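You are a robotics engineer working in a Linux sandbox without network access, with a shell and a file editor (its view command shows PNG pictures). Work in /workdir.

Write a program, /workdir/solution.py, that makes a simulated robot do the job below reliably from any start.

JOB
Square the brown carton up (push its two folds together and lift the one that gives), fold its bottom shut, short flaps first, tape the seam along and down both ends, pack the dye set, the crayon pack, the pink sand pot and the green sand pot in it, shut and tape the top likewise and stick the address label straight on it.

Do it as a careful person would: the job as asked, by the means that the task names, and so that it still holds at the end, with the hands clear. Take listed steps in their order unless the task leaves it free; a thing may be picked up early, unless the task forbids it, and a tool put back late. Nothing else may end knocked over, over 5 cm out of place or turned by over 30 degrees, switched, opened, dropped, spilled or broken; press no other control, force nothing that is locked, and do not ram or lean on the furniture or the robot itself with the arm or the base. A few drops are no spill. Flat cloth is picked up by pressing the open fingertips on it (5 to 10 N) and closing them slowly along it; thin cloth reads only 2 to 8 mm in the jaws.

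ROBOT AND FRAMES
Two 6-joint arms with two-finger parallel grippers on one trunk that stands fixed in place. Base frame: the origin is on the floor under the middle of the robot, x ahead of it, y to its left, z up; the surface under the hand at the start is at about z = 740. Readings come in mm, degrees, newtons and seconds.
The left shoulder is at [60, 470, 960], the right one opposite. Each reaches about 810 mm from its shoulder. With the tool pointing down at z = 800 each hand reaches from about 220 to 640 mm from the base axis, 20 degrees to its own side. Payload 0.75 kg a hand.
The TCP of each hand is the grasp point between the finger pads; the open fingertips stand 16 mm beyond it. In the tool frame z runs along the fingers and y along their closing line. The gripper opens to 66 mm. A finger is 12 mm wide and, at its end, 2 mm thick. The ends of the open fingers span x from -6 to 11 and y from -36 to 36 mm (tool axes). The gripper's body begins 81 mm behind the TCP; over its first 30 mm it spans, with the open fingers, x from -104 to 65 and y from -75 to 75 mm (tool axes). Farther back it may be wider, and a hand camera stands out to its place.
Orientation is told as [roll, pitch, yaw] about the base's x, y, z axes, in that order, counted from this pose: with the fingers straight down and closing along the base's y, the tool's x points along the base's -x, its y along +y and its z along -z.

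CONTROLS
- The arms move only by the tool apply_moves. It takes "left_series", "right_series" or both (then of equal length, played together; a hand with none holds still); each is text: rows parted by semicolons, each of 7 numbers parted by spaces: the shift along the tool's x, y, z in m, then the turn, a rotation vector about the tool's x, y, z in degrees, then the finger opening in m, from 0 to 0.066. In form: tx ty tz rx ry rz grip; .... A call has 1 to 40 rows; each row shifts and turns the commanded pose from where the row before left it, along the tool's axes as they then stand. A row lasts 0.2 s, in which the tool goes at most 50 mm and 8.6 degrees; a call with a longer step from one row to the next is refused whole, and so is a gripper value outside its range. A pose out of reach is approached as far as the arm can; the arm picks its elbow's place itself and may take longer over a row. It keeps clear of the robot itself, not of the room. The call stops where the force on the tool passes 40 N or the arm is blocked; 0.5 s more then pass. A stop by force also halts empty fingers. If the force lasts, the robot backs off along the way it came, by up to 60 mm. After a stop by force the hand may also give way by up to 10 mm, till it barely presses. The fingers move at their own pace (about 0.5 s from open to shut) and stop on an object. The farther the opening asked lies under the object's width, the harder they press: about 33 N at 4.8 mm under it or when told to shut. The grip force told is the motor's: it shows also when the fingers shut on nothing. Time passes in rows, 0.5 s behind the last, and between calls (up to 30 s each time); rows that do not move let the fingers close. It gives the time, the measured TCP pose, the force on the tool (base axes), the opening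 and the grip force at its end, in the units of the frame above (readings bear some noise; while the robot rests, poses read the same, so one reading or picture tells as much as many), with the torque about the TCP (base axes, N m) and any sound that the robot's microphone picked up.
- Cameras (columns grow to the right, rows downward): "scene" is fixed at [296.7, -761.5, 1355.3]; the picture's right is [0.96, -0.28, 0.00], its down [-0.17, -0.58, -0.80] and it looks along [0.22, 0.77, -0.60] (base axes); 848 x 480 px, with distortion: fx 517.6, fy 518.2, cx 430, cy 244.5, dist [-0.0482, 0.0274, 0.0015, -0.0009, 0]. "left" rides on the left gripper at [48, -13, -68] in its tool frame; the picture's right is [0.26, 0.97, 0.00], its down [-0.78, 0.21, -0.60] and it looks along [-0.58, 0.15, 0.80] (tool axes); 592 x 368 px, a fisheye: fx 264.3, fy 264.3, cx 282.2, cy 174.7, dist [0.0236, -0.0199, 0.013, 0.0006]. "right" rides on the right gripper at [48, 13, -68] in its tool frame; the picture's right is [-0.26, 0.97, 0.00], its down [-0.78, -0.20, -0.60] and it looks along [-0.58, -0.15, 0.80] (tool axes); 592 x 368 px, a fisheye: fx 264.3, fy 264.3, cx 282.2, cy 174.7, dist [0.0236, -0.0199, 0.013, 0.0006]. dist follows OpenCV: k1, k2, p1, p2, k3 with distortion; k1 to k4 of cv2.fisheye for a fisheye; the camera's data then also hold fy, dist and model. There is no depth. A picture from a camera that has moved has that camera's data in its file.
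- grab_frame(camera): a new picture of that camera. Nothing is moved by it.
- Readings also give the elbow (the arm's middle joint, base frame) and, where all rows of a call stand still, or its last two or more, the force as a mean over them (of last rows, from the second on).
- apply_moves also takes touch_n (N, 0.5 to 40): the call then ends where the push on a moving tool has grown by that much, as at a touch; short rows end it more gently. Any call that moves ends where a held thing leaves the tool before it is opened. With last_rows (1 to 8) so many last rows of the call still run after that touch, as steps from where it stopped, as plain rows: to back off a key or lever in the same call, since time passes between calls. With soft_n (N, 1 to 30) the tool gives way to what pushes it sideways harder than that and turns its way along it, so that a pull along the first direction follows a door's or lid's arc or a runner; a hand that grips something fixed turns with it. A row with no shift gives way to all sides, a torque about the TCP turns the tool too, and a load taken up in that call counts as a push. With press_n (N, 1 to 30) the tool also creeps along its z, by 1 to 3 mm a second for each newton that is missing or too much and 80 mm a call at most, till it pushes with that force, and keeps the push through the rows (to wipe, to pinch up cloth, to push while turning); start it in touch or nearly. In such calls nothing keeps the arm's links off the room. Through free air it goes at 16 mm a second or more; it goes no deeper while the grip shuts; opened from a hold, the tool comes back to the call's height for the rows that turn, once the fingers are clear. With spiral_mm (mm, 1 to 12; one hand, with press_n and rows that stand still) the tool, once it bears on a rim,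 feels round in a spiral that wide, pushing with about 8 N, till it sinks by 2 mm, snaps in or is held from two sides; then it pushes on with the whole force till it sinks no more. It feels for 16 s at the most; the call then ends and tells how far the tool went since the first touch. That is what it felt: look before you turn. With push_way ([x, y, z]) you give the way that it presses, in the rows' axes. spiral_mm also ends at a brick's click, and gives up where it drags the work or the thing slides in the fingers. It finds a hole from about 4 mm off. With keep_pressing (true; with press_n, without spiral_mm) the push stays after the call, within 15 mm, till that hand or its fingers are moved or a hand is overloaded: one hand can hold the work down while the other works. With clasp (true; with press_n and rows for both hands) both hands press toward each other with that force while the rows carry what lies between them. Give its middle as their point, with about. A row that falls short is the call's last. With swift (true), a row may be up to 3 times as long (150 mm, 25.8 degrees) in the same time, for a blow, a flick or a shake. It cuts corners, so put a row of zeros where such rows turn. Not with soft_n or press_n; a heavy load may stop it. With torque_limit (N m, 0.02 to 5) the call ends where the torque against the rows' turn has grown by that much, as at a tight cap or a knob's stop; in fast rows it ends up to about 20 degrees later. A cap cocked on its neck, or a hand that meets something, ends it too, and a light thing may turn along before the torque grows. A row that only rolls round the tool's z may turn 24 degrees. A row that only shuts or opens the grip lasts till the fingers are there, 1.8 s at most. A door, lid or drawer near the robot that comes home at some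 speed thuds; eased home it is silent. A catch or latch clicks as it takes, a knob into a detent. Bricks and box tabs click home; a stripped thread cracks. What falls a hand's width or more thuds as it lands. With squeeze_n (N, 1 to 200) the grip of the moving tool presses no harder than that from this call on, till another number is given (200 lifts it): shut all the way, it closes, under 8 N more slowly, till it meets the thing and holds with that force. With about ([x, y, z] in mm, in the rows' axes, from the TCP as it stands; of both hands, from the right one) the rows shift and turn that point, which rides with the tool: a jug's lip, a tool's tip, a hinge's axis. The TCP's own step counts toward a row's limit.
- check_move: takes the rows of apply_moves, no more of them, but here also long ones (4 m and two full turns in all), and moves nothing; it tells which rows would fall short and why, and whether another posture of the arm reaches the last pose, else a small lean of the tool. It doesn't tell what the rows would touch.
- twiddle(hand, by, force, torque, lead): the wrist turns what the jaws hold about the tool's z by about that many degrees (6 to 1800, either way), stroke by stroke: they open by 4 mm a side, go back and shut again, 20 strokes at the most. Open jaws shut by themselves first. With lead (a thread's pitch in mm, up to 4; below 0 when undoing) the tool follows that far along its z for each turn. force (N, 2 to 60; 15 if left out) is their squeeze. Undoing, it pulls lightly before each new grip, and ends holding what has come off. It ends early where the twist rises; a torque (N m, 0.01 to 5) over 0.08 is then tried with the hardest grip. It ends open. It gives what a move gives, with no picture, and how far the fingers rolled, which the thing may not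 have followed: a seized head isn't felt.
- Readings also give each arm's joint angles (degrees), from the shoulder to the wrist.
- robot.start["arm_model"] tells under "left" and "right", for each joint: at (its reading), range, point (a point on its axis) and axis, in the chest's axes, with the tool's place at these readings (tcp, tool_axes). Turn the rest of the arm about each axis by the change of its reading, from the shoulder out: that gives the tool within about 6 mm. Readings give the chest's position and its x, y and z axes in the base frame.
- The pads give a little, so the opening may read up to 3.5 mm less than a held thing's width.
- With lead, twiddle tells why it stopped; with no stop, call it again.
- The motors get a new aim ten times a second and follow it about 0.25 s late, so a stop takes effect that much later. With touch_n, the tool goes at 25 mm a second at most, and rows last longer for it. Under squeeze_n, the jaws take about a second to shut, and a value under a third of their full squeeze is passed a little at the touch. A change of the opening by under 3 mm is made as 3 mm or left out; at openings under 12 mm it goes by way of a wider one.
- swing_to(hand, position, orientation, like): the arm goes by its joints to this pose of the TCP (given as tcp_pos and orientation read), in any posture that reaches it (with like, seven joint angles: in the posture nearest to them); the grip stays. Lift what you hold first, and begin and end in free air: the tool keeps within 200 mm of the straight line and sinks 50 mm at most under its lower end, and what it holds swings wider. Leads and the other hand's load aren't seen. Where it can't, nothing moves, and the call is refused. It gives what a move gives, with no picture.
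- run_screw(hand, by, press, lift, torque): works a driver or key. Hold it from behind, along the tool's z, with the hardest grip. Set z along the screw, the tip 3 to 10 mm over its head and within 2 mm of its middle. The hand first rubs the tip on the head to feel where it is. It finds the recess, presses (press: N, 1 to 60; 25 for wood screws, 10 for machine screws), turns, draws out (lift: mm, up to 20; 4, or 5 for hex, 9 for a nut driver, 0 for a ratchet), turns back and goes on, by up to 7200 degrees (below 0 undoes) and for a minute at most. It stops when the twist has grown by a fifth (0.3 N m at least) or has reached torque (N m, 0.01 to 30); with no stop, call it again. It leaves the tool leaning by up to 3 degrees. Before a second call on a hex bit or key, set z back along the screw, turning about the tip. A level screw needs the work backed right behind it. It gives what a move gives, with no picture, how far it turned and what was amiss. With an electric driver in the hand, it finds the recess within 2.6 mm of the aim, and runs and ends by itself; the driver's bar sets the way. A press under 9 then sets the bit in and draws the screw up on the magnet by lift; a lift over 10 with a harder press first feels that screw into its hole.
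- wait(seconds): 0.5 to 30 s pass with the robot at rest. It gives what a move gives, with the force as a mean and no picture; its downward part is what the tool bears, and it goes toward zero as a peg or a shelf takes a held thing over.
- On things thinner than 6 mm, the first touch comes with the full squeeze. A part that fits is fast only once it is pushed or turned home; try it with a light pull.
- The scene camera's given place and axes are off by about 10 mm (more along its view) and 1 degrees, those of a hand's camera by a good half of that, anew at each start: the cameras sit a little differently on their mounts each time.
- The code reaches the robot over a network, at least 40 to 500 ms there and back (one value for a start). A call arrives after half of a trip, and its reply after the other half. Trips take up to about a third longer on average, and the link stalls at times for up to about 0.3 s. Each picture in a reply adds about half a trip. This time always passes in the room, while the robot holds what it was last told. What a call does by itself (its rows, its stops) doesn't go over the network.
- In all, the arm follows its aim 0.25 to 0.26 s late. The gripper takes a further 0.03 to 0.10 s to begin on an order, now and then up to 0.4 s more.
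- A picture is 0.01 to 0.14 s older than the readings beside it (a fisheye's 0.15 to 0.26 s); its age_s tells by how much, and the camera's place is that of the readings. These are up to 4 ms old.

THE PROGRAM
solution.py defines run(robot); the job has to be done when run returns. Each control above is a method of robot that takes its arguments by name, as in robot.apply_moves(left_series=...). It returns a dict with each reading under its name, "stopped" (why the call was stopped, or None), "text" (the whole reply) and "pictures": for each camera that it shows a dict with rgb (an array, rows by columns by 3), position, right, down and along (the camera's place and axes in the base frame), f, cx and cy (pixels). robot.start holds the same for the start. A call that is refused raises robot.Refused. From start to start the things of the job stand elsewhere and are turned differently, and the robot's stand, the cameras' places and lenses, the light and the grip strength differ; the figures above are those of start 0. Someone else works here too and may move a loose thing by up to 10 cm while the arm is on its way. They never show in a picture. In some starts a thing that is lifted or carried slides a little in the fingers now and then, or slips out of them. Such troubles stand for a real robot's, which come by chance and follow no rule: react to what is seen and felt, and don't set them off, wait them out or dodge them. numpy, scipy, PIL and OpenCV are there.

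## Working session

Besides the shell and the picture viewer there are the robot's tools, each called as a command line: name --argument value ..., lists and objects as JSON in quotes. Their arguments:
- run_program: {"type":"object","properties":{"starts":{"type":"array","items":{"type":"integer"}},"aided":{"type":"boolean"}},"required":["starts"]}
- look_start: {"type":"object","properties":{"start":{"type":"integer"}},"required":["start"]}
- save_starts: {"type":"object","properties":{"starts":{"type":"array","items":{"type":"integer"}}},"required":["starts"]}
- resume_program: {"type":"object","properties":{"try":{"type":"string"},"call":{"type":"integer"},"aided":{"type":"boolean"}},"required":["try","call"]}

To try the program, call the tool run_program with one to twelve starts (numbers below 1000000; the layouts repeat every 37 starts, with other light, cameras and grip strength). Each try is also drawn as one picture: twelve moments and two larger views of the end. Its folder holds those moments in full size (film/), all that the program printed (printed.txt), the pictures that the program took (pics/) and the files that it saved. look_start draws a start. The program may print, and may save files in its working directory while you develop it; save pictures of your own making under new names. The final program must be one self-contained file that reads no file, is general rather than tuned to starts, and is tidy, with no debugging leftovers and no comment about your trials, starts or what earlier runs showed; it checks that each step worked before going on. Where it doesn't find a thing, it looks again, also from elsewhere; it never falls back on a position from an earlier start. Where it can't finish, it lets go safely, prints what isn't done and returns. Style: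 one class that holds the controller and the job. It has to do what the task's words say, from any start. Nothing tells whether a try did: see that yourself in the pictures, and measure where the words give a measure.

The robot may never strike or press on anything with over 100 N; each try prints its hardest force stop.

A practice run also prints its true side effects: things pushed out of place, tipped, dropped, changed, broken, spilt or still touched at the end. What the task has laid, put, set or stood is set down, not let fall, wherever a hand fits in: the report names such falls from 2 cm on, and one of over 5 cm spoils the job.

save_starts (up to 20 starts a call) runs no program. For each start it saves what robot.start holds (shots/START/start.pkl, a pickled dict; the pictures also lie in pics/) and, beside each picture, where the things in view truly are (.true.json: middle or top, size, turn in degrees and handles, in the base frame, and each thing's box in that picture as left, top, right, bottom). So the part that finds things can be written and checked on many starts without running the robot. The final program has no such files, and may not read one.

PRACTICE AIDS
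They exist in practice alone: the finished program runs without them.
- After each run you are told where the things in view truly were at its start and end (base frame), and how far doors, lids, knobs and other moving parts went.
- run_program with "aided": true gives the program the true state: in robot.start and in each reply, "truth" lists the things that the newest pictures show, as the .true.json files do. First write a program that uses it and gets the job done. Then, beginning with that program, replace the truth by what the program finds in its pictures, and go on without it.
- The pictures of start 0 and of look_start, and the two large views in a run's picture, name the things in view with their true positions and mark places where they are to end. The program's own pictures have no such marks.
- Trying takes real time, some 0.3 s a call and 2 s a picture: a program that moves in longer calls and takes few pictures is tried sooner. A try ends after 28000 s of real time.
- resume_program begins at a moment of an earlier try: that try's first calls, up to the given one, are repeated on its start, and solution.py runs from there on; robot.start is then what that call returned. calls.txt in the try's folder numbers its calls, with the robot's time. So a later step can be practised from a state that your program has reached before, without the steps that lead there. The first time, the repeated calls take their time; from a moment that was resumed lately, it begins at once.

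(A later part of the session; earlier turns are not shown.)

run_program --starts '[46,52,48,9,17,20,1,2,5,8,10,13]' --aided true

```text
start 46: the program ran to its end; ended at 793 s after 400 calls; force stops 0; side effects: none; picture: runs/086_start46/film.png
truly, at the start (base frame, mm): brown carton middle [437.0, -64.0, 742.0], turned -93.0 degrees; dye set middle [321.0, 134.0, 756.0], turned 102.0 degrees; brown carton inside top [395.0, -62.0, 818.0], turned -93.0 degrees; crayon pack middle [460.0, 193.0, 751.0], turned 107.0 degrees; sand pot middle [335.0, 304.0, 759.0], turned -78.0 degrees; sand pot middle [422.0, 339.0, 759.0], turned -13.0 degrees; address label middle [611.0, 151.0, 815.0], turned -103.0 degrees; brown carton front bottom flap middle [351.0, -60.0, 742.0], turned to 0.0 degrees (shut 90.0, open 0.0); brown carton left bottom flap middle [356.0, -25.0, 748.0], turned to 0.0 degrees (shut 90.0, open 0.0); brown carton back bottom flap middle [343.0, -209.0, 751.0], turned to 0.0 degrees (shut 90.0, open 0.0); brown carton left wall middle [439.0, -29.0, 748.0], turned to 2.0 degrees (shut 90.0, open 0.0); brown carton back wall middle [429.0, -214.0, 751.0], turned to 178.0 degrees (shut 90.0, open 0.0); brown carton right bottom flap middle [345.0, -245.0, 744.0], turned to -0.0 degrees (shut 90.0, open 0.0); brown carton right wall middle [427.0, -249.0, 744.0], turned to 2.0 degrees (shut 90.0, open 0.0); brown carton left top flap middle [521.0, -33.0, 748.0], turned to 0.0 degrees (shut 90.0, open 0.0); brown carton front top flap middle [523.0, -69.0, 742.0], turned to 0.0 degrees (shut 90.0, open 0.0)
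truly, at the end (base frame, mm): dye set middle [320.0, 139.0, 756.0], turned 102.0 degrees; brown carton inside top [397.0, -24.0, 819.0], turned -94.0 degrees; crayon pack middle [460.0, 193.0, 751.0], turned 107.0 degrees; sand pot middle [335.0, 304.0, 759.0], turned -78.0 degrees; sand pot middle [422.0, 339.0, 759.0], turned -13.0 degrees; address label middle [611.0, 151.0, 815.0], turned -103.0 degrees; brown carton right bottom flap middle [344.0, -206.0, 744.0], turned to 0.0 degrees (shut 90.0, open 0.0); red tape gun middle [441.0, -497.0, 769.0], turned 9.0 degrees; brown carton back wall middle [428.0, -177.0, 751.0], turned to 178.0 degrees (shut 90.0, open 0.0); brown carton back bottom flap middle [342.0, -170.0, 751.0], turned to 0.0 degrees (shut 90.0, open 0.0); brown carton back top flap middle [514.0, -183.0, 751.0], turned to 0.4 degrees (shut 90.0, open 0.0); label feeder middle [637.0, 145.0, 777.0], turned -103.0 degrees; brown carton front bottom flap middle [353.0, -21.0, 742.0], turned to -0.0 degrees (shut 90.0, open 0.0); brown carton left bottom flap middle [360.0, 14.0, 748.0], turned to 0.1 degrees (shut 90.0, open 0.0); brown carton left wall middle [442.0, 8.0, 748.0], turned to 2.0 degrees (shut 90.0, open 0.0); brown carton front top flap middle [526.0, -34.0, 742.0], turned to 0.0 degrees (shut 90.0, open 0.0)
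truly, parts that move: brown carton front bottom flap turns from 90 (shut) to 0 (open) degrees: 0 at the start, -0.1 to 0 on the way, -0 at the end; brown carton left bottom flap turns from 90 (shut) to 0 (open) degrees: 0 at the start, 0 to 0.1 on the way, 0.1 at the end; brown carton back bottom flap turns from 90 (shut) to 0 (open) degrees: 0 at the start, 0 to 0 on the way, 0 at the end; brown carton left wall turns from 90 (shut) to 0 (open) degrees: 2 at the start, 2 to 2 on the way, 2 at the end; brown carton back wall turns from 90 (shut) to 0 (open) degrees: 178 at the start, 178 to 178 on the way, 178 at the end; brown carton right bottom flap turns from 90 (shut) to 0 (open) degrees: -0 at the start, -0 to -0 on the way, 0 at the end; brown carton right wall turns from 90 (shut) to 0 (open) degrees: 2 at the start, 2 to 2 on the way, 2 at the end; brown carton left top flap turns from 90 (shut) to 0 (open) degrees: 0 at the start, 0 to 0.1 on the way, 0.1 at the end

start 52: the program ran to its end; ended at 67 s after 50 calls; force stops 0; side effects: none; picture: runs/086_start52/film.png
truly, at the start (base frame, mm): brown carton middle [460.0, -25.0, 742.0], turned -90.0 degrees; dye set middle [365.0, 175.0, 756.0], turned -86.0 degrees; brown carton inside top [418.0, -25.0, 818.0], turned -90.0 degrees; crayon pack middle [475.0, 206.0, 751.0], turned 64.0 degrees; sand pot middle [401.0, 333.0, 759.0], turned -64.0 degrees; sand pot middle [492.0, 332.0, 759.0], turned 77.0 degrees; address label middle [605.0, 240.0, 815.0], turned -90.0 degrees; brown carton front bottom flap middle [374.0, -25.0, 742.0], turned to 0.0 degrees (shut 90.0, open 0.0); brown carton left bottom flap middle [378.0, 10.0, 748.0], turned to 0.0 degrees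 (shut 90.0, open 0.0); brown carton back bottom flap middle [374.0, -175.0, 751.0], turned to 0.0 degrees (shut 90.0, open 0.0); brown carton left wall middle [460.0, 10.0, 748.0], turned to 2.0 degrees (shut 90.0, open 0.0); brown carton right bottom flap middle [378.0, -210.0, 744.0], turned to -0.0 degrees (shut 90.0, open 0.0); brown carton back wall middle [460.0, -175.0, 751.0], turned to 178.0 degrees (shut 90.0, open 0.0); brown carton right wall middle [460.0, -210.0, 744.0], turned to 2.0 degrees (shut 90.0, open 0.0); brown carton left top flap middle [542.0, 10.0, 748.0], turned to 0.0 degrees (shut 90.0, open 0.0); brown carton front top flap middle [546.0, -25.0, 742.0], turned to 0.0 degrees (shut 90.0, open 0.0)
truly, at the end (base frame, mm): dye set middle [365.0, 175.0, 756.0], turned -86.0 degrees; brown carton inside top [418.0, -25.0, 818.0], turned -90.0 degrees; crayon pack middle [475.0, 206.0, 751.0], turned 64.0 degrees; sand pot middle [401.0, 333.0, 759.0], turned -64.0 degrees; sand pot middle [492.0, 332.0, 759.0], turned 77.0 degrees; address label middle [605.0, 240.0, 815.0], turned -90.0 degrees; red tape gun middle [494.0, -446.0, 769.0], turned 10.0 degrees; brown carton right bottom flap middle [378.0, -210.0, 744.0], turned to -0.0 degrees (shut 90.0, open 0.0); brown carton right wall middle [460.0, -210.0, 744.0], turned to 2.0 degrees (shut 90.0, open 0.0); brown carton back bottom flap middle [374.0, -175.0, 751.0], turned to 0.0 degrees (shut 90.0, open 0.0); brown carton back wall middle [460.0, -175.0, 751.0], turned to 178.0 degrees (shut 90.0, open 0.0); brown carton back top flap middle [546.0, -175.0, 751.0], turned to 0.0 degrees (shut 90.0, open 0.0); brown carton left bottom flap middle [378.0, 10.0, 748.0], turned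 to 0.0 degrees (shut 90.0, open 0.0); label feeder middle [631.0, 240.0, 777.0], turned -90.0 degrees; brown carton left wall middle [460.0, 10.0, 748.0], turned to 2.0 degrees (shut 90.0, open 0.0); brown carton front bottom flap middle [374.0, -25.0, 742.0], turned to 0.0 degrees (shut 90.0, open 0.0)
truly, parts that move: brown carton front bottom flap turns from 90 (shut) to 0 (open) degrees: 0 at the start, 0 to 0 on the way, 0 at the end; brown carton left bottom flap turns from 90 (shut) to 0 (open) degrees: 0 at the start, 0 to 0 on the way, 0 at the end; brown carton back bottom flap turns from 90 (shut) to 0 (open) degrees: 0 at the start, 0 to 0 on the way, 0 at the end; brown carton left wall turns from 90 (shut) to 0 (open) degrees: 2 at the start, 2 to 2 on the way, 2 at the end; brown carton right bottom flap turns from 90 (shut) to 0 (open) degrees: -0 at the start, -0 to -0 on the way, -0 at the end; brown carton back wall turns from 90 (shut) to 0 (open) degrees: 178 at the start, 178 to 178 on the way, 178 at the end; brown carton right wall turns from 90 (shut) to 0 (open) degrees: 2 at the start, 2 to 2 on the way, 2 at the end; brown carton left top flap turns from 90 (shut) to 0 (open) degrees: 0 at the start, 0 to 0 on the way, 0 at the end

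start 48: the program ran to its end; ended at 791 s after 404 calls; force stops 0; side effects: none; picture: runs/086_start48/film.png
truly, at the start (base frame, mm): brown carton middle [334.0, -192.0, 742.0], turned -57.0 degrees; dye set middle [315.0, 146.0, 756.0], turned 168.0 degrees; brown carton inside top [299.0, -215.0, 818.0], turned -57.0 degrees; crayon pack middle [511.0, 9.0, 751.0], turned -126.0 degrees; sand pot middle [311.0, 269.0, 759.0], turned 51.0 degrees; sand pot middle [278.0, 31.0, 759.0], turned 115.0 degrees; address label middle [441.0, 181.0, 815.0], turned -83.0 degrees; brown carton left wall middle [315.0, -163.0, 748.0], turned to 2.0 degrees (shut 90.0, open 0.0); brown carton left top flap middle [383.0, -118.0, 748.0], turned to 0.0 degrees (shut 90.0, open 0.0); brown carton front top flap middle [406.0, -145.0, 742.0], turned to 0.0 degrees (shut 90.0, open 0.0); brown carton left bottom flap middle [246.0, -208.0, 748.0], turned to 0.0 degrees (shut 90.0, open 0.0); brown carton back wall middle [416.0, -318.0, 751.0], turned to 178.0 degrees (shut 90.0, open 0.0); brown carton front bottom flap middle [262.0, -240.0, 742.0], turned to 0.0 degrees (shut 90.0, open 0.0); brown carton back top flap middle [488.0, -270.0, 751.0], turned to 0.0 degrees (shut 90.0, open 0.0); brown carton back bottom flap middle [344.0, -365.0, 751.0], turned to 0.0 degrees (shut 90.0, open 0.0); brown carton right wall middle [435.0, -347.0, 744.0], turned to 2.0 degrees (shut 90.0, open 0.0)
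truly, at the end (base frame, mm): brown carton middle [332.0, -151.0, 742.0], turned -62.0 degrees; dye set middle [315.0, 146.0, 756.0], turned 168.0 degrees; brown carton inside top [295.0, -171.0, 818.0], turned -62.0 degrees; crayon pack middle [511.0, 9.0, 751.0], turned -126.0 degrees; sand pot middle [278.0, 31.0, 759.0], turned 115.0 degrees; address label middle [441.0, 181.0, 815.0], turned -83.0 degrees; brown carton back wall middle [403.0, -283.0, 751.0], turned to 178.0 degrees (shut 90.0, open 0.0); brown carton right wall middle [419.0, -314.0, 744.0], turned to 2.0 degrees (shut 90.0, open 0.0); brown carton back bottom flap middle [327.0, -324.0, 751.0], turned to -0.1 degrees (shut 90.0, open 0.0); brown carton right bottom flap middle [347.0, -353.0, 745.0], turned to 0.5 degrees (shut 90.0, open 0.0); label feeder middle [467.0, 184.0, 777.0], turned -83.0 degrees; brown carton back top flap middle [479.0, -242.0, 751.0], turned to 0.4 degrees (shut 90.0, open 0.0); brown carton right top flap middle [492.0, -275.0, 744.0], turned to 0.0 degrees (shut 90.0, open 0.0); brown carton front bottom flap middle [256.0, -192.0, 742.0], turned to 0.2 degrees (shut 90.0, open 0.0); brown carton left wall middle [315.0, -120.0, 748.0], turned to 2.0 degrees (shut 90.0, open 0.0); brown carton front top flap middle [408.0, -110.0, 742.0], turned to -0.0 degrees (shut 90.0, open 0.0)
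truly, parts that move: brown carton left wall turns from 90 (shut) to 0 (open) degrees: 2 at the start, 2 to 2 on the way, 2 at the end; brown carton left top flap turns from 90 (shut) to 0 (open) degrees: 0 at the start, 0 to 0.4 on the way, 0.4 at the end; brown carton front top flap turns from 90 (shut) to 0 (open) degrees: 0 at the start, -0.1 to 0.2 on the way, -0 at the end; brown carton left bottom flap turns from 90 (shut) to 0 (open) degrees: 0 at the start, -0.4 to 0.1 on the way, 0.1 at the end; brown carton back wall turns from 90 (shut) to 0 (open) degrees: 178 at the start, 178 to 178 on the way, 178 at the end; brown carton front bottom flap turns from 90 (shut) to 0 (open) degrees: 0 at the start, 0 to 0.4 on the way, 0.2 at the end; brown carton back top flap turns from 90 (shut) to 0 (open) degrees: 0 at the start, 0 to 0.4 on the way, 0.4 at the end; brown carton back bottom flap turns from 90 (shut) to 0 (open) degrees: 0 at the start, -0.1 to 0.3 on the way, -0.1 at the end

start 9: the program ran to its end; ended at 1250 s after 549 calls; force stops 0; side effects: none; picture: runs/086_start9/film.png
truly, at the start (base frame, mm): brown carton middle [437.0, -64.0, 742.0], turned -93.0 degrees; dye set middle [321.0, 134.0, 756.0], turned 102.0 degrees; brown carton inside top [395.0, -62.0, 818.0], turned -93.0 degrees; crayon pack middle [460.0, 193.0, 751.0], turned 107.0 degrees; sand pot middle [335.0, 304.0, 759.0], turned -78.0 degrees; sand pot middle [422.0, 339.0, 759.0], turned -13.0 degrees; address label middle [611.0, 151.0, 815.0], turned -103.0 degrees; brown carton left bottom flap middle [356.0, -25.0, 748.0], turned to 0.0 degrees (shut 90.0, open 0.0); brown carton front bottom flap middle [351.0, -60.0, 742.0],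 turned to 0.0 degrees (shut 90.0, open 0.0); brown carton left wall middle [439.0, -29.0, 748.0], turned to 2.0 degrees (shut 90.0, open 0.0); brown carton back bottom flap middle [343.0, -209.0, 751.0], turned to 0.0 degrees (shut 90.0, open 0.0); brown carton left top flap middle [521.0, -33.0, 748.0], turned to 0.0 degrees (shut 90.0, open 0.0); brown carton back wall middle [429.0, -214.0, 751.0], turned to 178.0 degrees (shut 90.0, open 0.0); brown carton front top flap middle [523.0, -69.0, 742.0], turned to 0.0 degrees (shut 90.0, open 0.0); brown carton right bottom flap middle [345.0, -245.0, 744.0], turned to -0.0 degrees (shut 90.0, open 0.0); brown carton right wall middle [427.0, -249.0, 744.0], turned to 2.0 degrees (shut 90.0, open 0.0)
truly, at the end (base frame, mm): brown carton middle [449.0, 11.0, 790.0], turned -79.0 degrees; address label middle [341.0, -17.0, 840.0], turned -169.0 degrees; red tape gun middle [439.0, -492.0, 769.0], turned 11.0 degrees; brown carton right wall middle [395.0, -116.0, 790.0], turned to 87.5 degrees (shut 90.0, open 0.0); brown carton right top flap middle [386.0, -79.0, 832.0], turned to 94.0 degrees (shut 90.0, open 0.0); brown carton left top flap middle [362.0, 66.0, 834.0], turned to 90.2 degrees (shut 90.0, open 0.0); brown carton left wall middle [353.0, 103.0, 790.0], turned to 87.5 degrees (shut 90.0, open 0.0); brown carton back top flap middle [337.0, -17.0, 838.0], turned to 90.3 degrees (shut 90.0, open 0.0); brown carton right bottom flap middle [386.0, -79.0, 745.0], turned to 89.7 degrees (shut 90.0, open 0.0); brown carton front top flap middle [411.0, 4.0, 838.0], turned to 90.3 degrees (shut 90.0, open 0.0); brown carton back wall middle [299.0, -24.0, 790.0], turned to 92.5 degrees (shut 90.0,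 open 0.0); label feeder middle [637.0, 145.0, 777.0], turned -103.0 degrees
truly, parts that move: brown carton left bottom flap turns from 90 (shut) to 0 (open) degrees: 0 at the start, 0 to 146.7 on the way, 89.7 at the end; brown carton front bottom flap turns from 90 (shut) to 0 (open) degrees: 0 at the start, -0.7 to 90.4 on the way, 90 at the end; brown carton left wall turns from 90 (shut) to 0 (open) degrees: 2 at the start, 2 to 103.7 on the way, 87.5 at the end; brown carton back bottom flap turns from 90 (shut) to 0 (open) degrees: 0 at the start, -8.1 to 90.4 on the way, 90 at the end; brown carton left top flap turns from 90 (shut) to 0 (open) degrees: 0 at the start, -1.3 to 147.5 on the way, 90.2 at the end; brown carton back wall turns from 90 (shut) to 0 (open) degrees: 178 at the start, 76.3 to 178 on the way, 92.5 at the end; brown carton front top flap turns from 90 (shut) to 0 (open) degrees: 0 at the start, -0.1 to 90.4 on the way, 90.3 at the end; brown carton right bottom flap turns from 90 (shut) to 0 (open) degrees: -0 at the start, -0 to 155.4 on the way, 89.7 at the end

start 17: the program ran to its end; ended at 1403 s after 549 calls; force stops 0; side effects: none; picture: runs/086_start17/film.png
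truly, at the start (base frame, mm): brown carton middle [371.0, -139.0, 742.0], turned -82.0 degrees; dye set middle [325.0, 73.0, 756.0], turned -79.0 degrees; brown carton inside top [329.0, -145.0, 818.0], turned -82.0 degrees; crayon pack middle [455.0, 64.0, 751.0], turned -84.0 degrees; sand pot middle [365.0, 223.0, 759.0], turned 62.0 degrees; sand pot middle [585.0, -106.0, 759.0], turned 117.0 degrees; address label middle [517.0, 253.0, 815.0], turned -114.0 degrees; label feeder middle [541.0, 242.0, 777.0], turned -114.0 degrees; brown carton back wall middle [391.0, -288.0, 751.0], turned to 178.0 degrees (shut 90.0, open 0.0); brown carton back bottom flap middle [305.0, -299.0, 751.0], turned to 0.0 degrees (shut 90.0, open 0.0); brown carton left wall middle [367.0, -105.0, 748.0], turned to 2.0 degrees (shut 90.0, open 0.0); brown carton front bottom flap middle [286.0, -151.0, 742.0], turned to 0.0 degrees (shut 90.0, open 0.0); brown carton left bottom flap middle [285.0, -115.0, 748.0], turned to 0.0 degrees (shut 90.0, open 0.0); brown carton back top flap middle [476.0, -277.0, 751.0], turned to 0.0 degrees (shut 90.0, open 0.0); brown carton front top flap middle [457.0, -128.0, 742.0], turned to 0.0 degrees (shut 90.0, open 0.0); brown carton left top flap middle [448.0, -94.0, 748.0], turned to 0.0 degrees (shut 90.0, open 0.0)
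truly, at the end (base frame, mm): brown carton middle [445.0, 14.0, 790.0], turned -75.0 degrees; address label middle [347.0, -24.0, 840.0], turned -165.0 degrees; label feeder middle [541.0, 242.0, 777.0], turned -114.0 degrees; brown carton right top flap middle [389.0, -81.0, 832.0], turned to 93.4 degrees (shut 90.0, open 0.0); brown carton right wall middle [400.0, -117.0, 790.0], turned to 87.4 degrees (shut 90.0, open 0.0); brown carton left top flap middle [354.0, 63.0, 834.0], turned to 90.8 degrees (shut 90.0, open 0.0); brown carton left wall middle [343.0, 99.0, 790.0], turned to 87.4 degrees (shut 90.0, open 0.0); red tape gun middle [442.0, -543.0, 769.0], turned 10.0 degrees; brown carton back top flap middle [335.0, -22.0, 838.0], turned to 90.4 degrees (shut 90.0, open 0.0); brown carton right bottom flap middle [389.0, -81.0, 745.0], turned to 89.7 degrees (shut 90.0, open 0.0); brown carton front top flap middle [408.0, 4.0, 838.0], turned to 90.3 degrees (shut 90.0, open 0.0); brown carton back wall middle [298.0, -32.0, 790.0], turned to 92.6 degrees (shut 90.0, open 0.0)
truly, parts that move: brown carton back wall turns from 90 (shut) to 0 (open) degrees: 178 at the start, 76.9 to 178 on the way, 92.6 at the end; brown carton back bottom flap turns from 90 (shut) to 0 (open) degrees: 0 at the start, -10.1 to 90.5 on the way, 90 at the end; brown carton left wall turns from 90 (shut) to 0 (open) degrees: 2 at the start, 2 to 103.1 on the way, 87.4 at the end; brown carton front bottom flap turns from 90 (shut) to 0 (open) degrees: 0 at the start, -1.5 to 90.5 on the way, 90 at the end; brown carton left bottom flap turns from 90 (shut) to 0 (open) degrees: 0 at the start, 0 to 156.5 on the way, 89.7 at the end; brown carton back top flap turns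 from 90 (shut) to 0 (open) degrees: 0 at the start, -1.4 to 90.4 on the way, 90.4 at the end; brown carton front top flap turns from 90 (shut) to 0 (open) degrees: 0 at the start, -0.1 to 90.3 on the way, 90.3 at the end; brown carton left top flap turns from 90 (shut) to 0 (open) degrees: 0 at the start, -1.4 to 147.5 on the way, 90.8 at the end

start 20: the program ran to its end; ended at 354 s after 171 calls; force stops 1, the hardest at 40 N; side effects: none; picture: runs/086_start20/film.png
truly, at the start (base frame, mm): dye set middle [302.0, 92.0, 756.0], turned -81.0 degrees; brown carton inside top [441.0, -98.0, 818.0], turned -96.0 degrees; crayon pack middle [464.0, 285.0, 751.0], turned -110.0 degrees; sand pot middle [290.0, 293.0, 759.0], turned -57.0 degrees; sand pot middle [435.0, 80.0, 759.0], turned -111.0 degrees; address label middle [621.0, 102.0, 815.0], turned -56.0 degrees; brown carton left bottom flap middle [405.0, -60.0, 748.0], turned to 0.0 degrees (shut 90.0, open 0.0); brown carton front bottom flap middle [397.0, -94.0, 742.0], turned to 0.0 degrees (shut 90.0, open 0.0); brown carton back bottom flap middle [383.0, -243.0, 751.0], turned to 0.0 degrees (shut 90.0, open 0.0); brown carton left wall middle [487.0, -68.0, 748.0], turned to 2.0 degrees (shut 90.0, open 0.0); brown carton right bottom flap middle [383.0, -279.0, 744.0], turned to -0.0 degrees (shut 90.0, open 0.0); brown carton back wall middle [469.0, -252.0, 751.0], turned to 178.0 degrees (shut 90.0, open 0.0); brown carton left top flap middle [569.0, -76.0, 748.0], turned to 0.0 degrees (shut 90.0, open 0.0); brown carton right wall middle [465.0, -287.0, 744.0], turned to 2.0 degrees (shut 90.0, open 0.0); brown carton front top flap middle [569.0, -111.0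, 742.0], turned to 0.0 degrees (shut 90.0, open 0.0); brown carton back top flap middle [555.0, -260.0, 751.0], turned to 0.0 degrees (shut 90.0, open 0.0)
truly, at the end (base frame, mm): brown carton middle [349.0, -32.0, 864.0], turned -59.0 degrees; dye set middle [535.0, 382.0, 756.0], turned -11.0 degrees; crayon pack middle [464.0, 285.0, 751.0], turned -110.0 degrees; sand pot middle [290.0, 293.0, 759.0], turned -57.0 degrees; sand pot middle [376.0, 361.0, 759.0], turned -70.0 degrees; address label middle [621.0, 102.0, 815.0], turned -56.0 degrees; brown carton left bottom flap middle [378.0, 67.0, 906.0], turned to 94.1 degrees (shut 90.0, open 0.0); brown carton back bottom flap middle [458.0, 25.0, 935.0], turned to 53.1 degrees (shut 90.0, open 0.0); brown carton front bottom flap middle [363.0, -24.0, 947.0], turned to 24.8 degrees (shut 90.0, open 0.0); brown carton right bottom flap middle [456.0, -58.0, 905.0], turned to 94.7 degrees (shut 90.0, open 0.0); brown carton left wall middle [360.0, 101.0, 864.0], turned to 87.4 degrees (shut 90.0, open 0.0); brown carton right wall middle [474.0, -92.0, 864.0], turned to 87.4 degrees (shut 90.0, open 0.0); brown carton back wall middle [484.0, 41.0, 864.0], turned to 92.6 degrees (shut 90.0, open 0.0); brown carton left top flap middle [359.0, 101.0, 782.0], turned to -1.3 degrees (shut 90.0, open 0.0); brown carton right top flap middle [473.0, -91.0, 782.0], turned to 1.3 degrees (shut 90.0, open 0.0); brown carton back top flap middle [484.0, 40.0, 778.0], turned to 1.1 degrees (shut 90.0, open 0.0)
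truly, parts that move: brown carton left bottom flap turns from 90 (shut) to 0 (open) degrees: 0 at the start, 0 to 153.2 on the way, 94.1 at the end; brown carton front bottom flap turns from 90 (shut) to 0 (open) degrees: 0 at the start, -1.9 to 49.8 on the way, 24.8 at the end; brown carton back bottom flap turns from 90 (shut) to 0 (open) degrees: 0 at the start, -11.5 to 90.4 on the way, 53.1 at the end; brown carton left wall turns from 90 (shut) to 0 (open) degrees: 2 at the start, 2 to 104 on the way, 87.4 at the end; brown carton right bottom flap turns from 90 (shut) to 0 (open) degrees: -0 at the start, -0 to 154.8 on the way, 94.7 at the end; brown carton back wall turns from 90 (shut) to 0 (open) degrees: 178 at the start, 76 to 178 on the way, 92.6 at the end; brown carton left top flap turns from 90 (shut) to 0 (open) degrees: 0 at the start, -1.4 to 0 on the way, -1.3 at the end; brown carton right wall turns from 90 (shut) to 0 (open) degrees: 2 at the start, 2 to 104 on the way, 87.4 at the end

start 1: the program ran to its end; ended at 1281 s after 620 calls; force stops 0; side effects: none; picture: runs/086_start1/film.png
truly, at the start (base frame, mm): brown carton middle [412.0, -152.0, 742.0], turned -95.0 degrees; dye set middle [480.0, 259.0, 756.0], turned 137.0 degrees; brown carton inside top [370.0, -149.0, 818.0], turned -95.0 degrees; crayon pack middle [339.0, 110.0, 751.0], turned -112.0 degrees; sand pot middle [483.0, 127.0, 759.0], turned 9.0 degrees; sand pot middle [347.0, 278.0, 759.0], turned 121.0 degrees; address label middle [601.0, 114.0, 815.0], turned -89.0 degrees; brown carton back wall middle [400.0, -302.0, 751.0], turned to 178.0 degrees (shut 90.0, open 0.0); brown carton left wall middle [415.0, -117.0,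 748.0], turned to 2.0 degrees (shut 90.0, open 0.0); brown carton front top flap middle [498.0, -159.0, 742.0], turned to 0.0 degrees (shut 90.0, open 0.0); brown carton front bottom flap middle [326.0, -145.0, 742.0], turned to 0.0 degrees (shut 90.0, open 0.0); brown carton left top flap middle [497.0, -124.0, 748.0], turned to 0.0 degrees (shut 90.0, open 0.0); brown carton back top flap middle [486.0, -309.0, 751.0], turned to 0.0 degrees (shut 90.0, open 0.0); brown carton left bottom flap middle [333.0, -111.0, 748.0], turned to 0.0 degrees (shut 90.0, open 0.0); brown carton back bottom flap middle [314.0, -295.0, 751.0], turned to 0.0 degrees (shut 90.0, open 0.0); leaflet middle [760.0, -188.0, 873.0], turned -81.0 degrees
truly, at the end (base frame, mm): brown carton middle [453.0, 1.0, 790.0], turned -81.0 degrees; address label middle [347.0, -13.0, 840.0], turned -172.0 degrees; brown carton right wall middle [394.0, -124.0, 790.0], turned to 87.5 degrees (shut 90.0, open 0.0); brown carton right top flap middle [387.0, -86.0, 832.0], turned to 93.8 degrees (shut 90.0, open 0.0); brown carton left top flap middle [368.0, 60.0, 834.0], turned to 90.0 degrees (shut 90.0, open 0.0); brown carton left wall middle [361.0, 97.0, 790.0], turned to 87.5 degrees (shut 90.0, open 0.0); red tape gun middle [442.0, -546.0, 769.0], turned 9.0 degrees; brown carton back top flap middle [340.0, -22.0, 838.0], turned to 90.3 degrees (shut 90.0, open 0.0); brown carton right bottom flap middle [387.0, -86.0, 745.0], turned to 89.7 degrees (shut 90.0, open 0.0); brown carton front top flap middle [415.0, -4.0, 838.0], turned to 90.3 degrees (shut 90.0, open 0.0); label feeder middle [627.0, 115.0, 777.0], turned -89.0 degrees; brown carton back wall middle [302.0, -28.0,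 790.0], turned to 92.5 degrees (shut 90.0, open 0.0); leaflet middle [760.0, -188.0, 873.0], turned -81.0 degrees
truly, parts that move: brown carton back wall turns from 90 (shut) to 0 (open) degrees: 178 at the start, 76.1 to 178 on the way, 92.5 at the end; brown carton left wall turns from 90 (shut) to 0 (open) degrees: 2 at the start, 2 to 103.8 on the way, 87.5 at the end; brown carton front top flap turns from 90 (shut) to 0 (open) degrees: 0 at the start, -0.5 to 90.4 on the way, 90.3 at the end; brown carton front bottom flap turns from 90 (shut) to 0 (open) degrees: 0 at the start, -1.5 to 90.5 on the way, 90 at the end; brown carton left top flap turns from 90 (shut) to 0 (open) degrees: 0 at the start, -1.9 to 147.5 on the way, 90 at the end; brown carton back top flap turns from 90 (shut) to 0 (open) degrees: 0 at the start, -1.8 to 90.4 on the way, 90.3 at the end; brown carton left bottom flap turns from 90 (shut) to 0 (open) degrees: 0 at the start, 0 to 152 on the way, 89.7 at the end; brown carton back bottom flap turns from 90 (shut) to 0 (open) degrees: 0 at the start, -8.8 to 90.4 on the way, 90 at the end

start 2: the program ran to its end; ended at 995 s after 483 calls; force stops 0; side effects: none; picture: runs/086_start2/film.png
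truly, at the start (base frame, mm): dye set middle [570.0, -16.0, 756.0], turned 3.0 degrees; brown carton inside top [415.0, -183.0, 818.0], turned -110.0 degrees; crayon pack middle [441.0, 72.0, 751.0], turned 169.0 degrees; sand pot middle [358.0, 229.0, 759.0], turned -61.0 degrees; sand pot middle [319.0, 110.0, 759.0], turned -34.0 degrees; address label middle [555.0, 90.0, 815.0], turned -90.0 degrees; brown carton left bottom flap middle [389.0, -136.0, 748.0], turned to 0.0 degrees (shut 90.0, open 0.0); brown carton front bottom flap middle [374.0, -168.0, 742.0], turned to 0.0 degrees (shut 90.0, open 0.0); brown carton back bottom flap middle [324.0, -309.0, 751.0], turned to 0.0 degrees (shut 90.0, open 0.0); brown carton left wall middle [467.0, -164.0, 748.0], turned to 2.0 degrees (shut 90.0, open 0.0); brown carton right bottom flap middle [315.0, -344.0, 744.0], turned to -0.0 degrees (shut 90.0, open 0.0); brown carton back wall middle [405.0, -338.0, 751.0], turned to 178.0 degrees (shut 90.0, open 0.0); brown carton right wall middle [393.0, -371.0, 744.0], turned to 2.0 degrees (shut 90.0, open 0.0); brown carton left top flap middle [545.0, -191.0, 748.0], turned to 0.0 degrees (shut 90.0, open 0.0); brown carton front top flap middle [536.0, -226.0, 742.0], turned to 0.0 degrees (shut 90.0, open 0.0); brown carton back top flap middle [486.0, -367.0, 751.0], turned to 0.0 degrees (shut 90.0, open 0.0)
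truly, at the end (base frame, mm): brown carton middle [335.0, 48.0, 790.0], turned 6.0 degrees; address label middle [555.0, 90.0, 815.0], turned -90.0 degrees; brown carton left top flap middle [273.0, -35.0, 834.0], turned to 90.8 degrees (shut 90.0, open 0.0); brown carton left wall middle [235.0, -40.0, 790.0], turned to 87.4 degrees (shut 90.0, open 0.0); brown carton right wall middle [457.0, -17.0, 790.0], turned to 87.4 degrees (shut 90.0, open 0.0); brown carton right top flap middle [420.0, -23.0, 832.0], turned to 93.5 degrees (shut 90.0, open 0.0); brown carton back wall middle [357.0, -105.0, 790.0], turned to 92.6 degrees (shut 90.0, open 0.0); brown carton front top flap middle [339.0, 10.0, 838.0], turned to 90.3 degrees (shut 90.0, open 0.0); brown carton back top flap middle [353.0, -67.0, 838.0], turned to 90.4 degrees (shut 90.0, open 0.0); label feeder middle [581.0, 90.0, 777.0], turned -90.0 degrees; leaflet middle [829.0, -250.0, 873.0], turned -90.0 degrees
truly, parts that move: brown carton left bottom flap turns from 90 (shut) to 0 (open) degrees: 0 at the start, 0 to 156.5 on the way, 89.7 at the end; brown carton front bottom flap turns from 90 (shut) to 0 (open) degrees: 0 at the start, -1.5 to 90.4 on the way, 90 at the end; brown carton back bottom flap turns from 90 (shut) to 0 (open) degrees: 0 at the start, -13.4 to 90.5 on the way, 90 at the end; brown carton left wall turns from 90 (shut) to 0 (open) degrees: 2 at the start, 2 to 103.4 on the way, 87.4 at the end; brown carton right bottom flap turns from 90 (shut) to 0 (open) degrees: -0 at the start, -0 to 154.9 on the way, 90.6 at the end; brown carton back wall turns from 90 (shut) to 0 (open) degrees: 178 at the start, 76.6 to 178 on the way, 92.6 at the end; brown carton right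 wall turns from 90 (shut) to 0 (open) degrees: 2 at the start, 2 to 103.4 on the way, 87.4 at the end; brown carton left top flap turns from 90 (shut) to 0 (open) degrees: 0 at the start, -1.9 to 147.5 on the way, 90.8 at the end

start 5: the program ran to its end; ended at 1447 s after 613 calls; force stops 0; side effects: none; picture: runs/086_start5/film.png
truly, at the start (base frame, mm): brown carton middle [480.0, -150.0, 742.0], turned -113.0 degrees; dye set middle [445.0, 104.0, 756.0], turned -112.0 degrees; brown carton inside top [441.0, -134.0, 818.0], turned -113.0 degrees; crayon pack middle [461.0, 228.0, 751.0], turned 71.0 degrees; sand pot middle [372.0, 226.0, 759.0], turned 120.0 degrees; sand pot middle [431.0, 346.0, 759.0], turned -105.0 degrees; address label middle [634.0, 144.0, 815.0], turned -117.0 degrees; brown carton front bottom flap middle [400.0, -116.0, 742.0], turned to 0.0 degrees (shut 90.0, open 0.0); brown carton left bottom flap middle [418.0, -86.0, 748.0], turned to 0.0 degrees (shut 90.0, open 0.0); brown carton back bottom flap middle [341.0, -254.0, 751.0], turned to 0.0 degrees (shut 90.0, open 0.0); brown carton left wall middle [494.0, -118.0, 748.0], turned to 2.0 degrees (shut 90.0, open 0.0); brown carton back wall middle [420.0, -288.0, 751.0], turned to 178.0 degrees (shut 90.0, open 0.0); brown carton left top flap middle [569.0, -151.0, 748.0], turned to 0.0 degrees (shut 90.0, open 0.0); brown carton front top flap middle [559.0, -185.0, 742.0], turned to 0.0 degrees (shut 90.0, open 0.0); brown carton back top flap middle [500.0, -322.0, 751.0], turned to 0.0 degrees (shut 90.0, open 0.0); label feeder middle [657.0, 132.0, 777.0], turned -117.0 degrees
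truly, at the end (base frame, mm): brown carton middle [453.0, 9.0, 790.0], turned -79.0 degrees; address label middle [351.0, -24.0, 840.0], turned -169.0 degrees; brown carton right top flap middle [390.0, -81.0, 831.0], turned to 94.0 degrees (shut 90.0, open 0.0); brown carton right wall middle [399.0, -118.0, 790.0], turned to 87.4 degrees (shut 90.0, open 0.0); red tape gun middle [492.0, -494.0, 769.0], turned 10.0 degrees; brown carton left top flap middle [366.0, 64.0, 834.0], turned to 90.4 degrees (shut 90.0, open 0.0); brown carton left wall middle [357.0, 101.0, 790.0], turned to 87.4 degrees (shut 90.0, open 0.0); brown carton back top flap middle [341.0, -19.0, 838.0], turned to 90.4 degrees (shut 90.0, open 0.0); brown carton right bottom flap middle [390.0, -81.0, 745.0], turned to 89.7 degrees (shut 90.0, open 0.0); brown carton front top flap middle [415.0, 2.0, 838.0], turned to 90.3 degrees (shut 90.0, open 0.0); brown carton back wall middle [303.0, -26.0, 790.0], turned to 92.6 degrees (shut 90.0, open 0.0); label feeder middle [657.0, 132.0, 777.0], turned -117.0 degrees; brown carton back bottom flap middle [341.0, -19.0, 742.0], turned to 90.0 degrees (shut 90.0, open 0.0)
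truly, parts that move: brown carton front bottom flap turns from 90 (shut) to 0 (open) degrees: 0 at the start, -1.5 to 90.4 on the way, 90 at the end; brown carton left bottom flap turns from 90 (shut) to 0 (open) degrees: 0 at the start, 0 to 155.3 on the way, 89.7 at the end; brown carton back bottom flap turns from 90 (shut) to 0 (open) degrees: 0 at the start, -8.2 to 90.5 on the way, 90 at the end; brown carton left wall turns from 90 (shut) to 0 (open) degrees: 2 at the start, 2 to 104.4 on the way, 87.4 at the end; brown carton back wall turns from 90 (shut) to 0 (open) degrees: 178 at the start, 75.6 to 178 on the way, 92.6 at the end; brown carton left top flap turns from 90 (shut) to 0 (open) degrees: 0 at the start, -1.4 to 147.4 on the way, 90.4 at the end; brown carton front top flap turns from 90 (shut) to 0 (open) degrees: 0 at the start, 0 to 90.4 on the way, 90.3 at the end; brown carton back top flap turns from 90 (shut) to 0 (open) degrees: 0 at the start, -1.2 to 90.4 on the way, 90.4 at the end

start 8: the program ran to its end; ended at 1367 s after 634 calls; force stops 0; side effects: none; picture: runs/086_start8/film.png
truly, at the start (base frame, mm): brown carton middle [410.0, -125.0, 742.0], turned -90.0 degrees; dye set middle [307.0, 108.0, 756.0], turned -90.0 degrees; brown carton inside top [368.0, -125.0, 818.0], turned -90.0 degrees; crayon pack middle [401.0, 52.0, 751.0], turned 14.0 degrees; sand pot middle [334.0, 235.0, 759.0], turned 51.0 degrees; sand pot middle [442.0, 179.0, 759.0], turned -70.0 degrees; address label middle [555.0, 140.0, 815.0], turned -90.0 degrees; brown carton left bottom flap middle [328.0, -90.0, 748.0], turned to 0.0 degrees (shut 90.0, open 0.0); brown carton front bottom flap middle [324.0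, -125.0, 742.0], turned to 0.0 degrees (shut 90.0, open 0.0); brown carton left wall middle [410.0, -90.0, 748.0], turned to 2.0 degrees (shut 90.0, open 0.0); brown carton back bottom flap middle [324.0, -275.0, 751.0], turned to 0.0 degrees (shut 90.0, open 0.0); brown carton back wall middle [410.0, -275.0, 751.0], turned to 178.0 degrees (shut 90.0, open 0.0); brown carton left top flap middle [492.0, -90.0, 748.0], turned to 0.0 degrees (shut 90.0, open 0.0); brown carton right bottom flap middle [328.0, -310.0, 744.0], turned to -0.0 degrees (shut 90.0, open 0.0); brown carton front top flap middle [496.0, -125.0, 742.0], turned to 0.0 degrees (shut 90.0, open 0.0); label feeder middle [581.0, 140.0, 777.0], turned -90.0 degrees
truly, at the end (base frame, mm): brown carton middle [455.0, 10.0, 790.0], turned -81.0 degrees; address label middle [344.0, -11.0, 840.0], turned -172.0 degrees; brown carton right top flap middle [390.0, -78.0, 832.0], turned to 93.7 degrees (shut 90.0, open 0.0); brown carton right wall middle [397.0, -116.0, 790.0], turned to 87.4 degrees (shut 90.0, open 0.0); brown carton left wall middle [362.0, 105.0, 790.0], turned to 87.4 degrees (shut 90.0, open 0.0); brown carton left top flap middle [369.0, 68.0, 834.0], turned to 90.5 degrees (shut 90.0, open 0.0); red tape gun middle [446.0, -545.0, 769.0], turned 10.0 degrees; label feeder middle [581.0, 140.0, 777.0], turned -90.0 degrees; brown carton back top flap middle [342.0, -15.0, 838.0], turned to 90.4 degrees (shut 90.0, open 0.0); brown carton right bottom flap middle [390.0, -78.0, 745.0], turned to 89.7 degrees (shut 90.0, open 0.0); brown carton front top flap middle [417.0, 4.0, 838.0], turned to 90.3 degrees (shut 90.0, open 0.0); brown carton back wall middle [304.0, -21.0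, 790.0], turned to 92.6 degrees (shut 90.0, open 0.0)
truly, parts that move: brown carton left bottom flap turns from 90 (shut) to 0 (open) degrees: 0 at the start, 0 to 153 on the way, 89.7 at the end; brown carton front bottom flap turns from 90 (shut) to 0 (open) degrees: 0 at the start, -1.2 to 90.4 on the way, 90 at the end; brown carton left wall turns from 90 (shut) to 0 (open) degrees: 2 at the start, 2 to 104 on the way, 87.4 at the end; brown carton back bottom flap turns from 90 (shut) to 0 (open) degrees: 0 at the start, -10.1 to 90.5 on the way, 90 at the end; brown carton back wall turns from 90 (shut) to 0 (open) degrees: 178 at the start, 76 to 178 on the way, 92.6 at the end; brown carton left top flap turns from 90 (shut) to 0 (open) degrees: 0 at the start, -1.4 to 147.5 on the way, 90.5 at the end; brown carton right bottom flap turns from 90 (shut) to 0 (open) degrees: -0 at the start, -0 to 155.1 on the way, 89.7 at the end; brown carton front top flap turns from 90 (shut) to 0 (open) degrees: 0 at the start, -0.8 to 90.4 on the way, 90.3 at the end

start 10: the program ran to its end; ended at 1187 s after 560 calls; force stops 0; side effects: none; picture: runs/086_start10/film.png
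truly, at the start (base frame, mm): brown carton middle [346.0, -218.0, 742.0], turned -89.0 degrees; dye set middle [237.0, 104.0, 756.0], turned 91.0 degrees; brown carton inside top [304.0, -219.0, 818.0], turned -89.0 degrees; crayon pack middle [348.0, 289.0, 751.0], turned 154.0 degrees; sand pot middle [359.0, 71.0, 759.0], turned -28.0 degrees; sand pot middle [421.0, 173.0, 759.0], turned 160.0 degrees; address label middle [535.0, 58.0, 815.0], turned -63.0 degrees; brown carton left top flap middle [428.0, -182.0, 748.0], turned to 0.0 degrees (shut 90.0, open 0.0); brown carton left wall middle [346.0, -183.0, 748.0], turned to 2.0 degrees (shut 90.0, open 0.0); brown carton front top flap middle [433.0, -217.0, 742.0], turned to 0.0 degrees (shut 90.0, open 0.0); brown carton back top flap middle [435.0, -367.0, 751.0], turned to 0.0 degrees (shut 90.0, open 0.0); brown carton left bottom flap middle [264.0, -184.0, 748.0], turned to 0.0 degrees (shut 90.0, open 0.0); brown carton back wall middle [348.0, -368.0, 751.0], turned to 178.0 degrees (shut 90.0, open 0.0); brown carton front bottom flap middle [260.0, -219.0, 742.0], turned to 0.0 degrees (shut 90.0, open 0.0); brown carton right top flap middle [431.0, -402.0, 744.0], turned to -0.0 degrees (shut 90.0, open 0.0); brown carton right wall middle [349.0, -403.0, 744.0], turned to 2.0 degrees (shut 90.0, open 0.0)
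truly, at the end (base frame, mm): brown carton middle [433.0, -31.0, 790.0], turned -79.0 degrees; address label middle [324.0, -57.0, 840.0], turned -168.0 degrees; brown carton right top flap middle [371.0, -121.0, 832.0], turned to 93.5 degrees (shut 90.0, open 0.0); brown carton right wall middle [379.0, -158.0, 790.0], turned to 87.4 degrees (shut 90.0, open 0.0); brown carton back top flap middle [321.0, -59.0, 838.0], turned to 90.3 degrees (shut 90.0, open 0.0); brown carton front top flap middle [395.0, -38.0, 838.0], turned to 90.3 degrees (shut 90.0, open 0.0); brown carton left wall middle [336.0, 61.0, 790.0], turned to 87.4 degrees (shut 90.0, open 0.0); red tape gun middle [392.0, -595.0, 769.0], turned 11.0 degrees; brown carton left top flap middle [345.0, 24.0, 834.0], turned to 90.3 degrees (shut 90.0, open 0.0); brown carton back wall middle [283.0, -66.0, 790.0], turned to 92.6 degrees (shut 90.0, open 0.0); label feeder middle [558.0, 70.0, 777.0], turned -63.0 degrees; leaflet middle [769.0, -326.0, 873.0], turned -78.0 degrees
truly, parts that move: brown carton left top flap turns from 90 (shut) to 0 (open) degrees: 0 at the start, -1.5 to 147.4 on the way, 90.3 at the end; brown carton left wall turns from 90 (shut) to 0 (open) degrees: 2 at the start, 2 to 104.5 on the way, 87.4 at the end; brown carton front top flap turns from 90 (shut) to 0 (open) degrees: 0 at the start, 0 to 90.4 on the way, 90.3 at the end; brown carton back top flap turns from 90 (shut) to 0 (open) degrees: 0 at the start, -1 to 90.4 on the way, 90.3 at the end; brown carton left bottom flap turns from 90 (shut) to 0 (open) degrees: 0 at the start, 0 to 157 on the way, 89.7 at the end; brown carton back wall turns from 90 (shut) to 0 (open) degrees: 178 at the start,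 75.5 to 178 on the way, 92.6 at the end; brown carton front bottom flap turns from 90 (shut) to 0 (open) degrees: 0 at the start, -1.2 to 90.5 on the way, 90 at the end; brown carton right top flap turns from 90 (shut) to 0 (open) degrees: -0 at the start, -0 to 155 on the way, 93.5 at the end

start 13: the program ran to its end; ended at 66 s after 50 calls; force stops 0; side effects: none; picture: runs/086_start13/film.png
truly, at the start (base frame, mm): brown carton middle [341.0, -85.0, 742.0], turned -91.0 degrees; dye set middle [307.0, 91.0, 756.0], turned 5.0 degrees; brown carton inside top [299.0, -84.0, 818.0], turned -91.0 degrees; crayon pack middle [332.0, 319.0, 751.0], turned 116.0 degrees; sand pot middle [348.0, 181.0, 759.0], turned -3.0 degrees; sand pot middle [525.0, 30.0, 759.0], turned -3.0 degrees; address label middle [439.0, 242.0, 815.0], turned -106.0 degrees; brown carton left wall middle [341.0, -50.0, 748.0], turned to 2.0 degrees (shut 90.0, open 0.0); label feeder middle [464.0, 235.0, 777.0], turned -106.0 degrees; brown carton left top flap middle [424.0, -51.0, 748.0], turned to 0.0 degrees (shut 90.0, open 0.0); brown carton left bottom flap middle [259.0, -48.0, 748.0], turned to 0.0 degrees (shut 90.0, open 0.0); brown carton front top flap middle [427.0, -86.0, 742.0], turned to 0.0 degrees (shut 90.0, open 0.0); brown carton front bottom flap middle [254.0, -83.0, 742.0], turned to 0.0 degrees (shut 90.0, open 0.0); brown carton back wall middle [338.0, -235.0, 751.0], turned to 178.0 degrees (shut 90.0, open 0.0); brown carton back top flap middle [424.0, -236.0, 751.0], turned to 0.0 degrees (shut 90.0, open 0.0); brown carton back bottom flap middle [251.0, -233.0, 751.0], turned to 0.0 degrees (shut 90.0, open 0.0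)
truly, at the end (base frame, mm): brown carton middle [341.0, -85.0, 742.0], turned -91.0 degrees; dye set middle [307.0, 91.0, 756.0], turned 5.0 degrees; brown carton inside top [299.0, -84.0, 818.0], turned -91.0 degrees; crayon pack middle [332.0, 319.0, 751.0], turned 116.0 degrees; sand pot middle [348.0, 181.0, 759.0], turned -3.0 degrees; sand pot middle [525.0, 30.0, 759.0], turned -3.0 degrees; address label middle [439.0, 242.0, 815.0], turned -106.0 degrees; red tape gun middle [444.0, -546.0, 769.0], turned 10.0 degrees; label feeder middle [464.0, 235.0, 777.0], turned -106.0 degrees; brown carton back top flap middle [424.0, -236.0, 751.0], turned to 0.0 degrees (shut 90.0, open 0.0); brown carton back wall middle [338.0, -235.0, 751.0], turned to 178.0 degrees (shut 90.0, open 0.0); brown carton back bottom flap middle [251.0, -233.0, 751.0], turned to 0.0 degrees (shut 90.0, open 0.0); brown carton left wall middle [341.0, -50.0, 748.0], turned to 2.0 degrees (shut 90.0, open 0.0); brown carton front top flap middle [427.0, -86.0, 742.0], turned to 0.0 degrees (shut 90.0, open 0.0); brown carton left bottom flap middle [259.0, -48.0, 748.0], turned to 0.0 degrees (shut 90.0, open 0.0); brown carton left top flap middle [424.0, -51.0, 748.0], turned to 0.0 degrees (shut 90.0, open 0.0)
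truly, parts that move: brown carton left wall turns from 90 (shut) to 0 (open) degrees: 2 at the start, 2 to 2 on the way, 2 at the end; brown carton left top flap turns from 90 (shut) to 0 (open) degrees: 0 at the start, 0 to 0 on the way, 0 at the end; brown carton left bottom flap turns from 90 (shut) to 0 (open) degrees: 0 at the start, 0 to 0 on the way, 0 at the end; brown carton front top flap turns from 90 (shut) to 0 (open) degrees: 0 at the start, 0 to 0 on the way, 0 at the end; brown carton front bottom flap turns from 90 (shut) to 0 (open) degrees: 0 at the start, 0 to 0 on the way, 0 at the end; brown carton back wall turns from 90 (shut) to 0 (open) degrees: 178 at the start, 178 to 178 on the way, 178 at the end; brown carton back top flap turns from 90 (shut) to 0 (open) degrees: 0 at the start, 0 to 0 on the way, 0 at the end; brown carton back bottom flap turns from 90 (shut) to 0 (open) degrees: 0 at the start, 0 to 0 on the way, 0 at the end
```

```bash
cd /workdir && ./sm 086 1 "TROUBLE|NOT SEEN|FAIL|GRIPBAD"
```

```text
== 086_start1
   GRIPBAD the pink sand pot sits badly in the fingers
TROUBLE 272 the tape doesn't run ['lay_strip:1197', 'tape_half:1158']
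END call 620
== 086_start2
   GRIPBAD the pink sand pot sits badly in the fingers
FAIL RuntimeError('left hand out of reach, approached as far as the arm can') ['job:56', 'go_on:95', '<lambda>:1615', 'tape:1206', 'spin_carton:1184']
FAIL RuntimeError('left hand out of reach, approached as far as the arm can') ['job:56', 'go_on:95', '<lambda>:1615', 'tape:1206', 'spin_carton:1184']
== 086_start5
TROUBLE 198 stopped in row 17 (right hand): the held thing left the tool; the commanded pose is now the measured ['lay_strip:1197', 'tape_half:1137']
TROUBLE 514 stopped in row 1 (right hand): the arm was blocked; the commanded pose is now the measured one ['tape_half:1144', 'dab:1118']
END call 613
== 086_start8
TROUBLE 198 the tape gun has slid in the fingers ['sight_gun:131', 'sight_gun:1070']
TROUBLE 202 stopped in row 27 (right hand): the held thing left the tool; the commanded pose is now the measured ['put_gun:1083']
TROUBLE 349 stopped in row 7 (left hand): the held thing left the tool; the commanded pose is now the measured o ['carry:1296']
END call 634
== 086_start9
TROUBLE 310 stopped in row 5 (left hand): the held thing left the tool; the commanded pose is now the measured o ['carry:1296']
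END call 549
== 086_start10
END call 560
== 086_start13
   NOT SEEN pink sand pot -0.81
   NOT SEEN pink sand pot -0.87
   NOT SEEN pink sand pot -0.82
FAIL RuntimeError("the pink sand pot isn't to be seen") ['job:56', 'go_on:95', 'take_stock:84', 'take_stock:1512', 'search:728']
FAIL RuntimeError("the pink sand pot isn't to be seen") ['job:56', 'go_on:95', 'take_stock:84', 'take_stock:1512', 'search:728']
== 086_start17
   GRIPBAD the pink sand pot sits badly in the fingers
END call 549
== 086_start20
TROUBLE 155 stopped in row 4 (left hand): the force on the tool passed its limit at 40 N (the readings are from  ['fold_long:952', 'sweep:927']
FAIL RuntimeError("the carton isn't where and as it should be") ['job:56', 'go_on:95', '<lambda>:1614', 'shut:982', 'persist:1494']
FAIL RuntimeError("the carton isn't where and as it should be") ['job:56', 'go_on:95', '<lambda>:1614', 'shut:982', 'persist:1494']
== 086_start46
TROUBLE 201 the right hand can't reach [ 443. -360. 1047.] ['route:373', 'arc:350']
END
== 086_start48
TROUBLE 202 the right hand can't reach [ 443. -360. 1047.] ['route:373', 'arc:350']
TROUBLE 361 the fallen tape gun isn't in the fingers ['slide_gun:1023']
END
== 086_start52
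   NOT SEEN dye set -0.96
   NOT SEEN dye set -0.89
   NOT SEEN dye set 0.00
FAIL RuntimeError("the dye set isn't to be seen") ['guntest:42', 'take_stock:84', 'take_stock:1512', 'search:728']
FAIL RuntimeError("the dye set isn't to be seen") ['guntest:42', 'take_stock:84', 'take_stock:1512', 'search:728']
```

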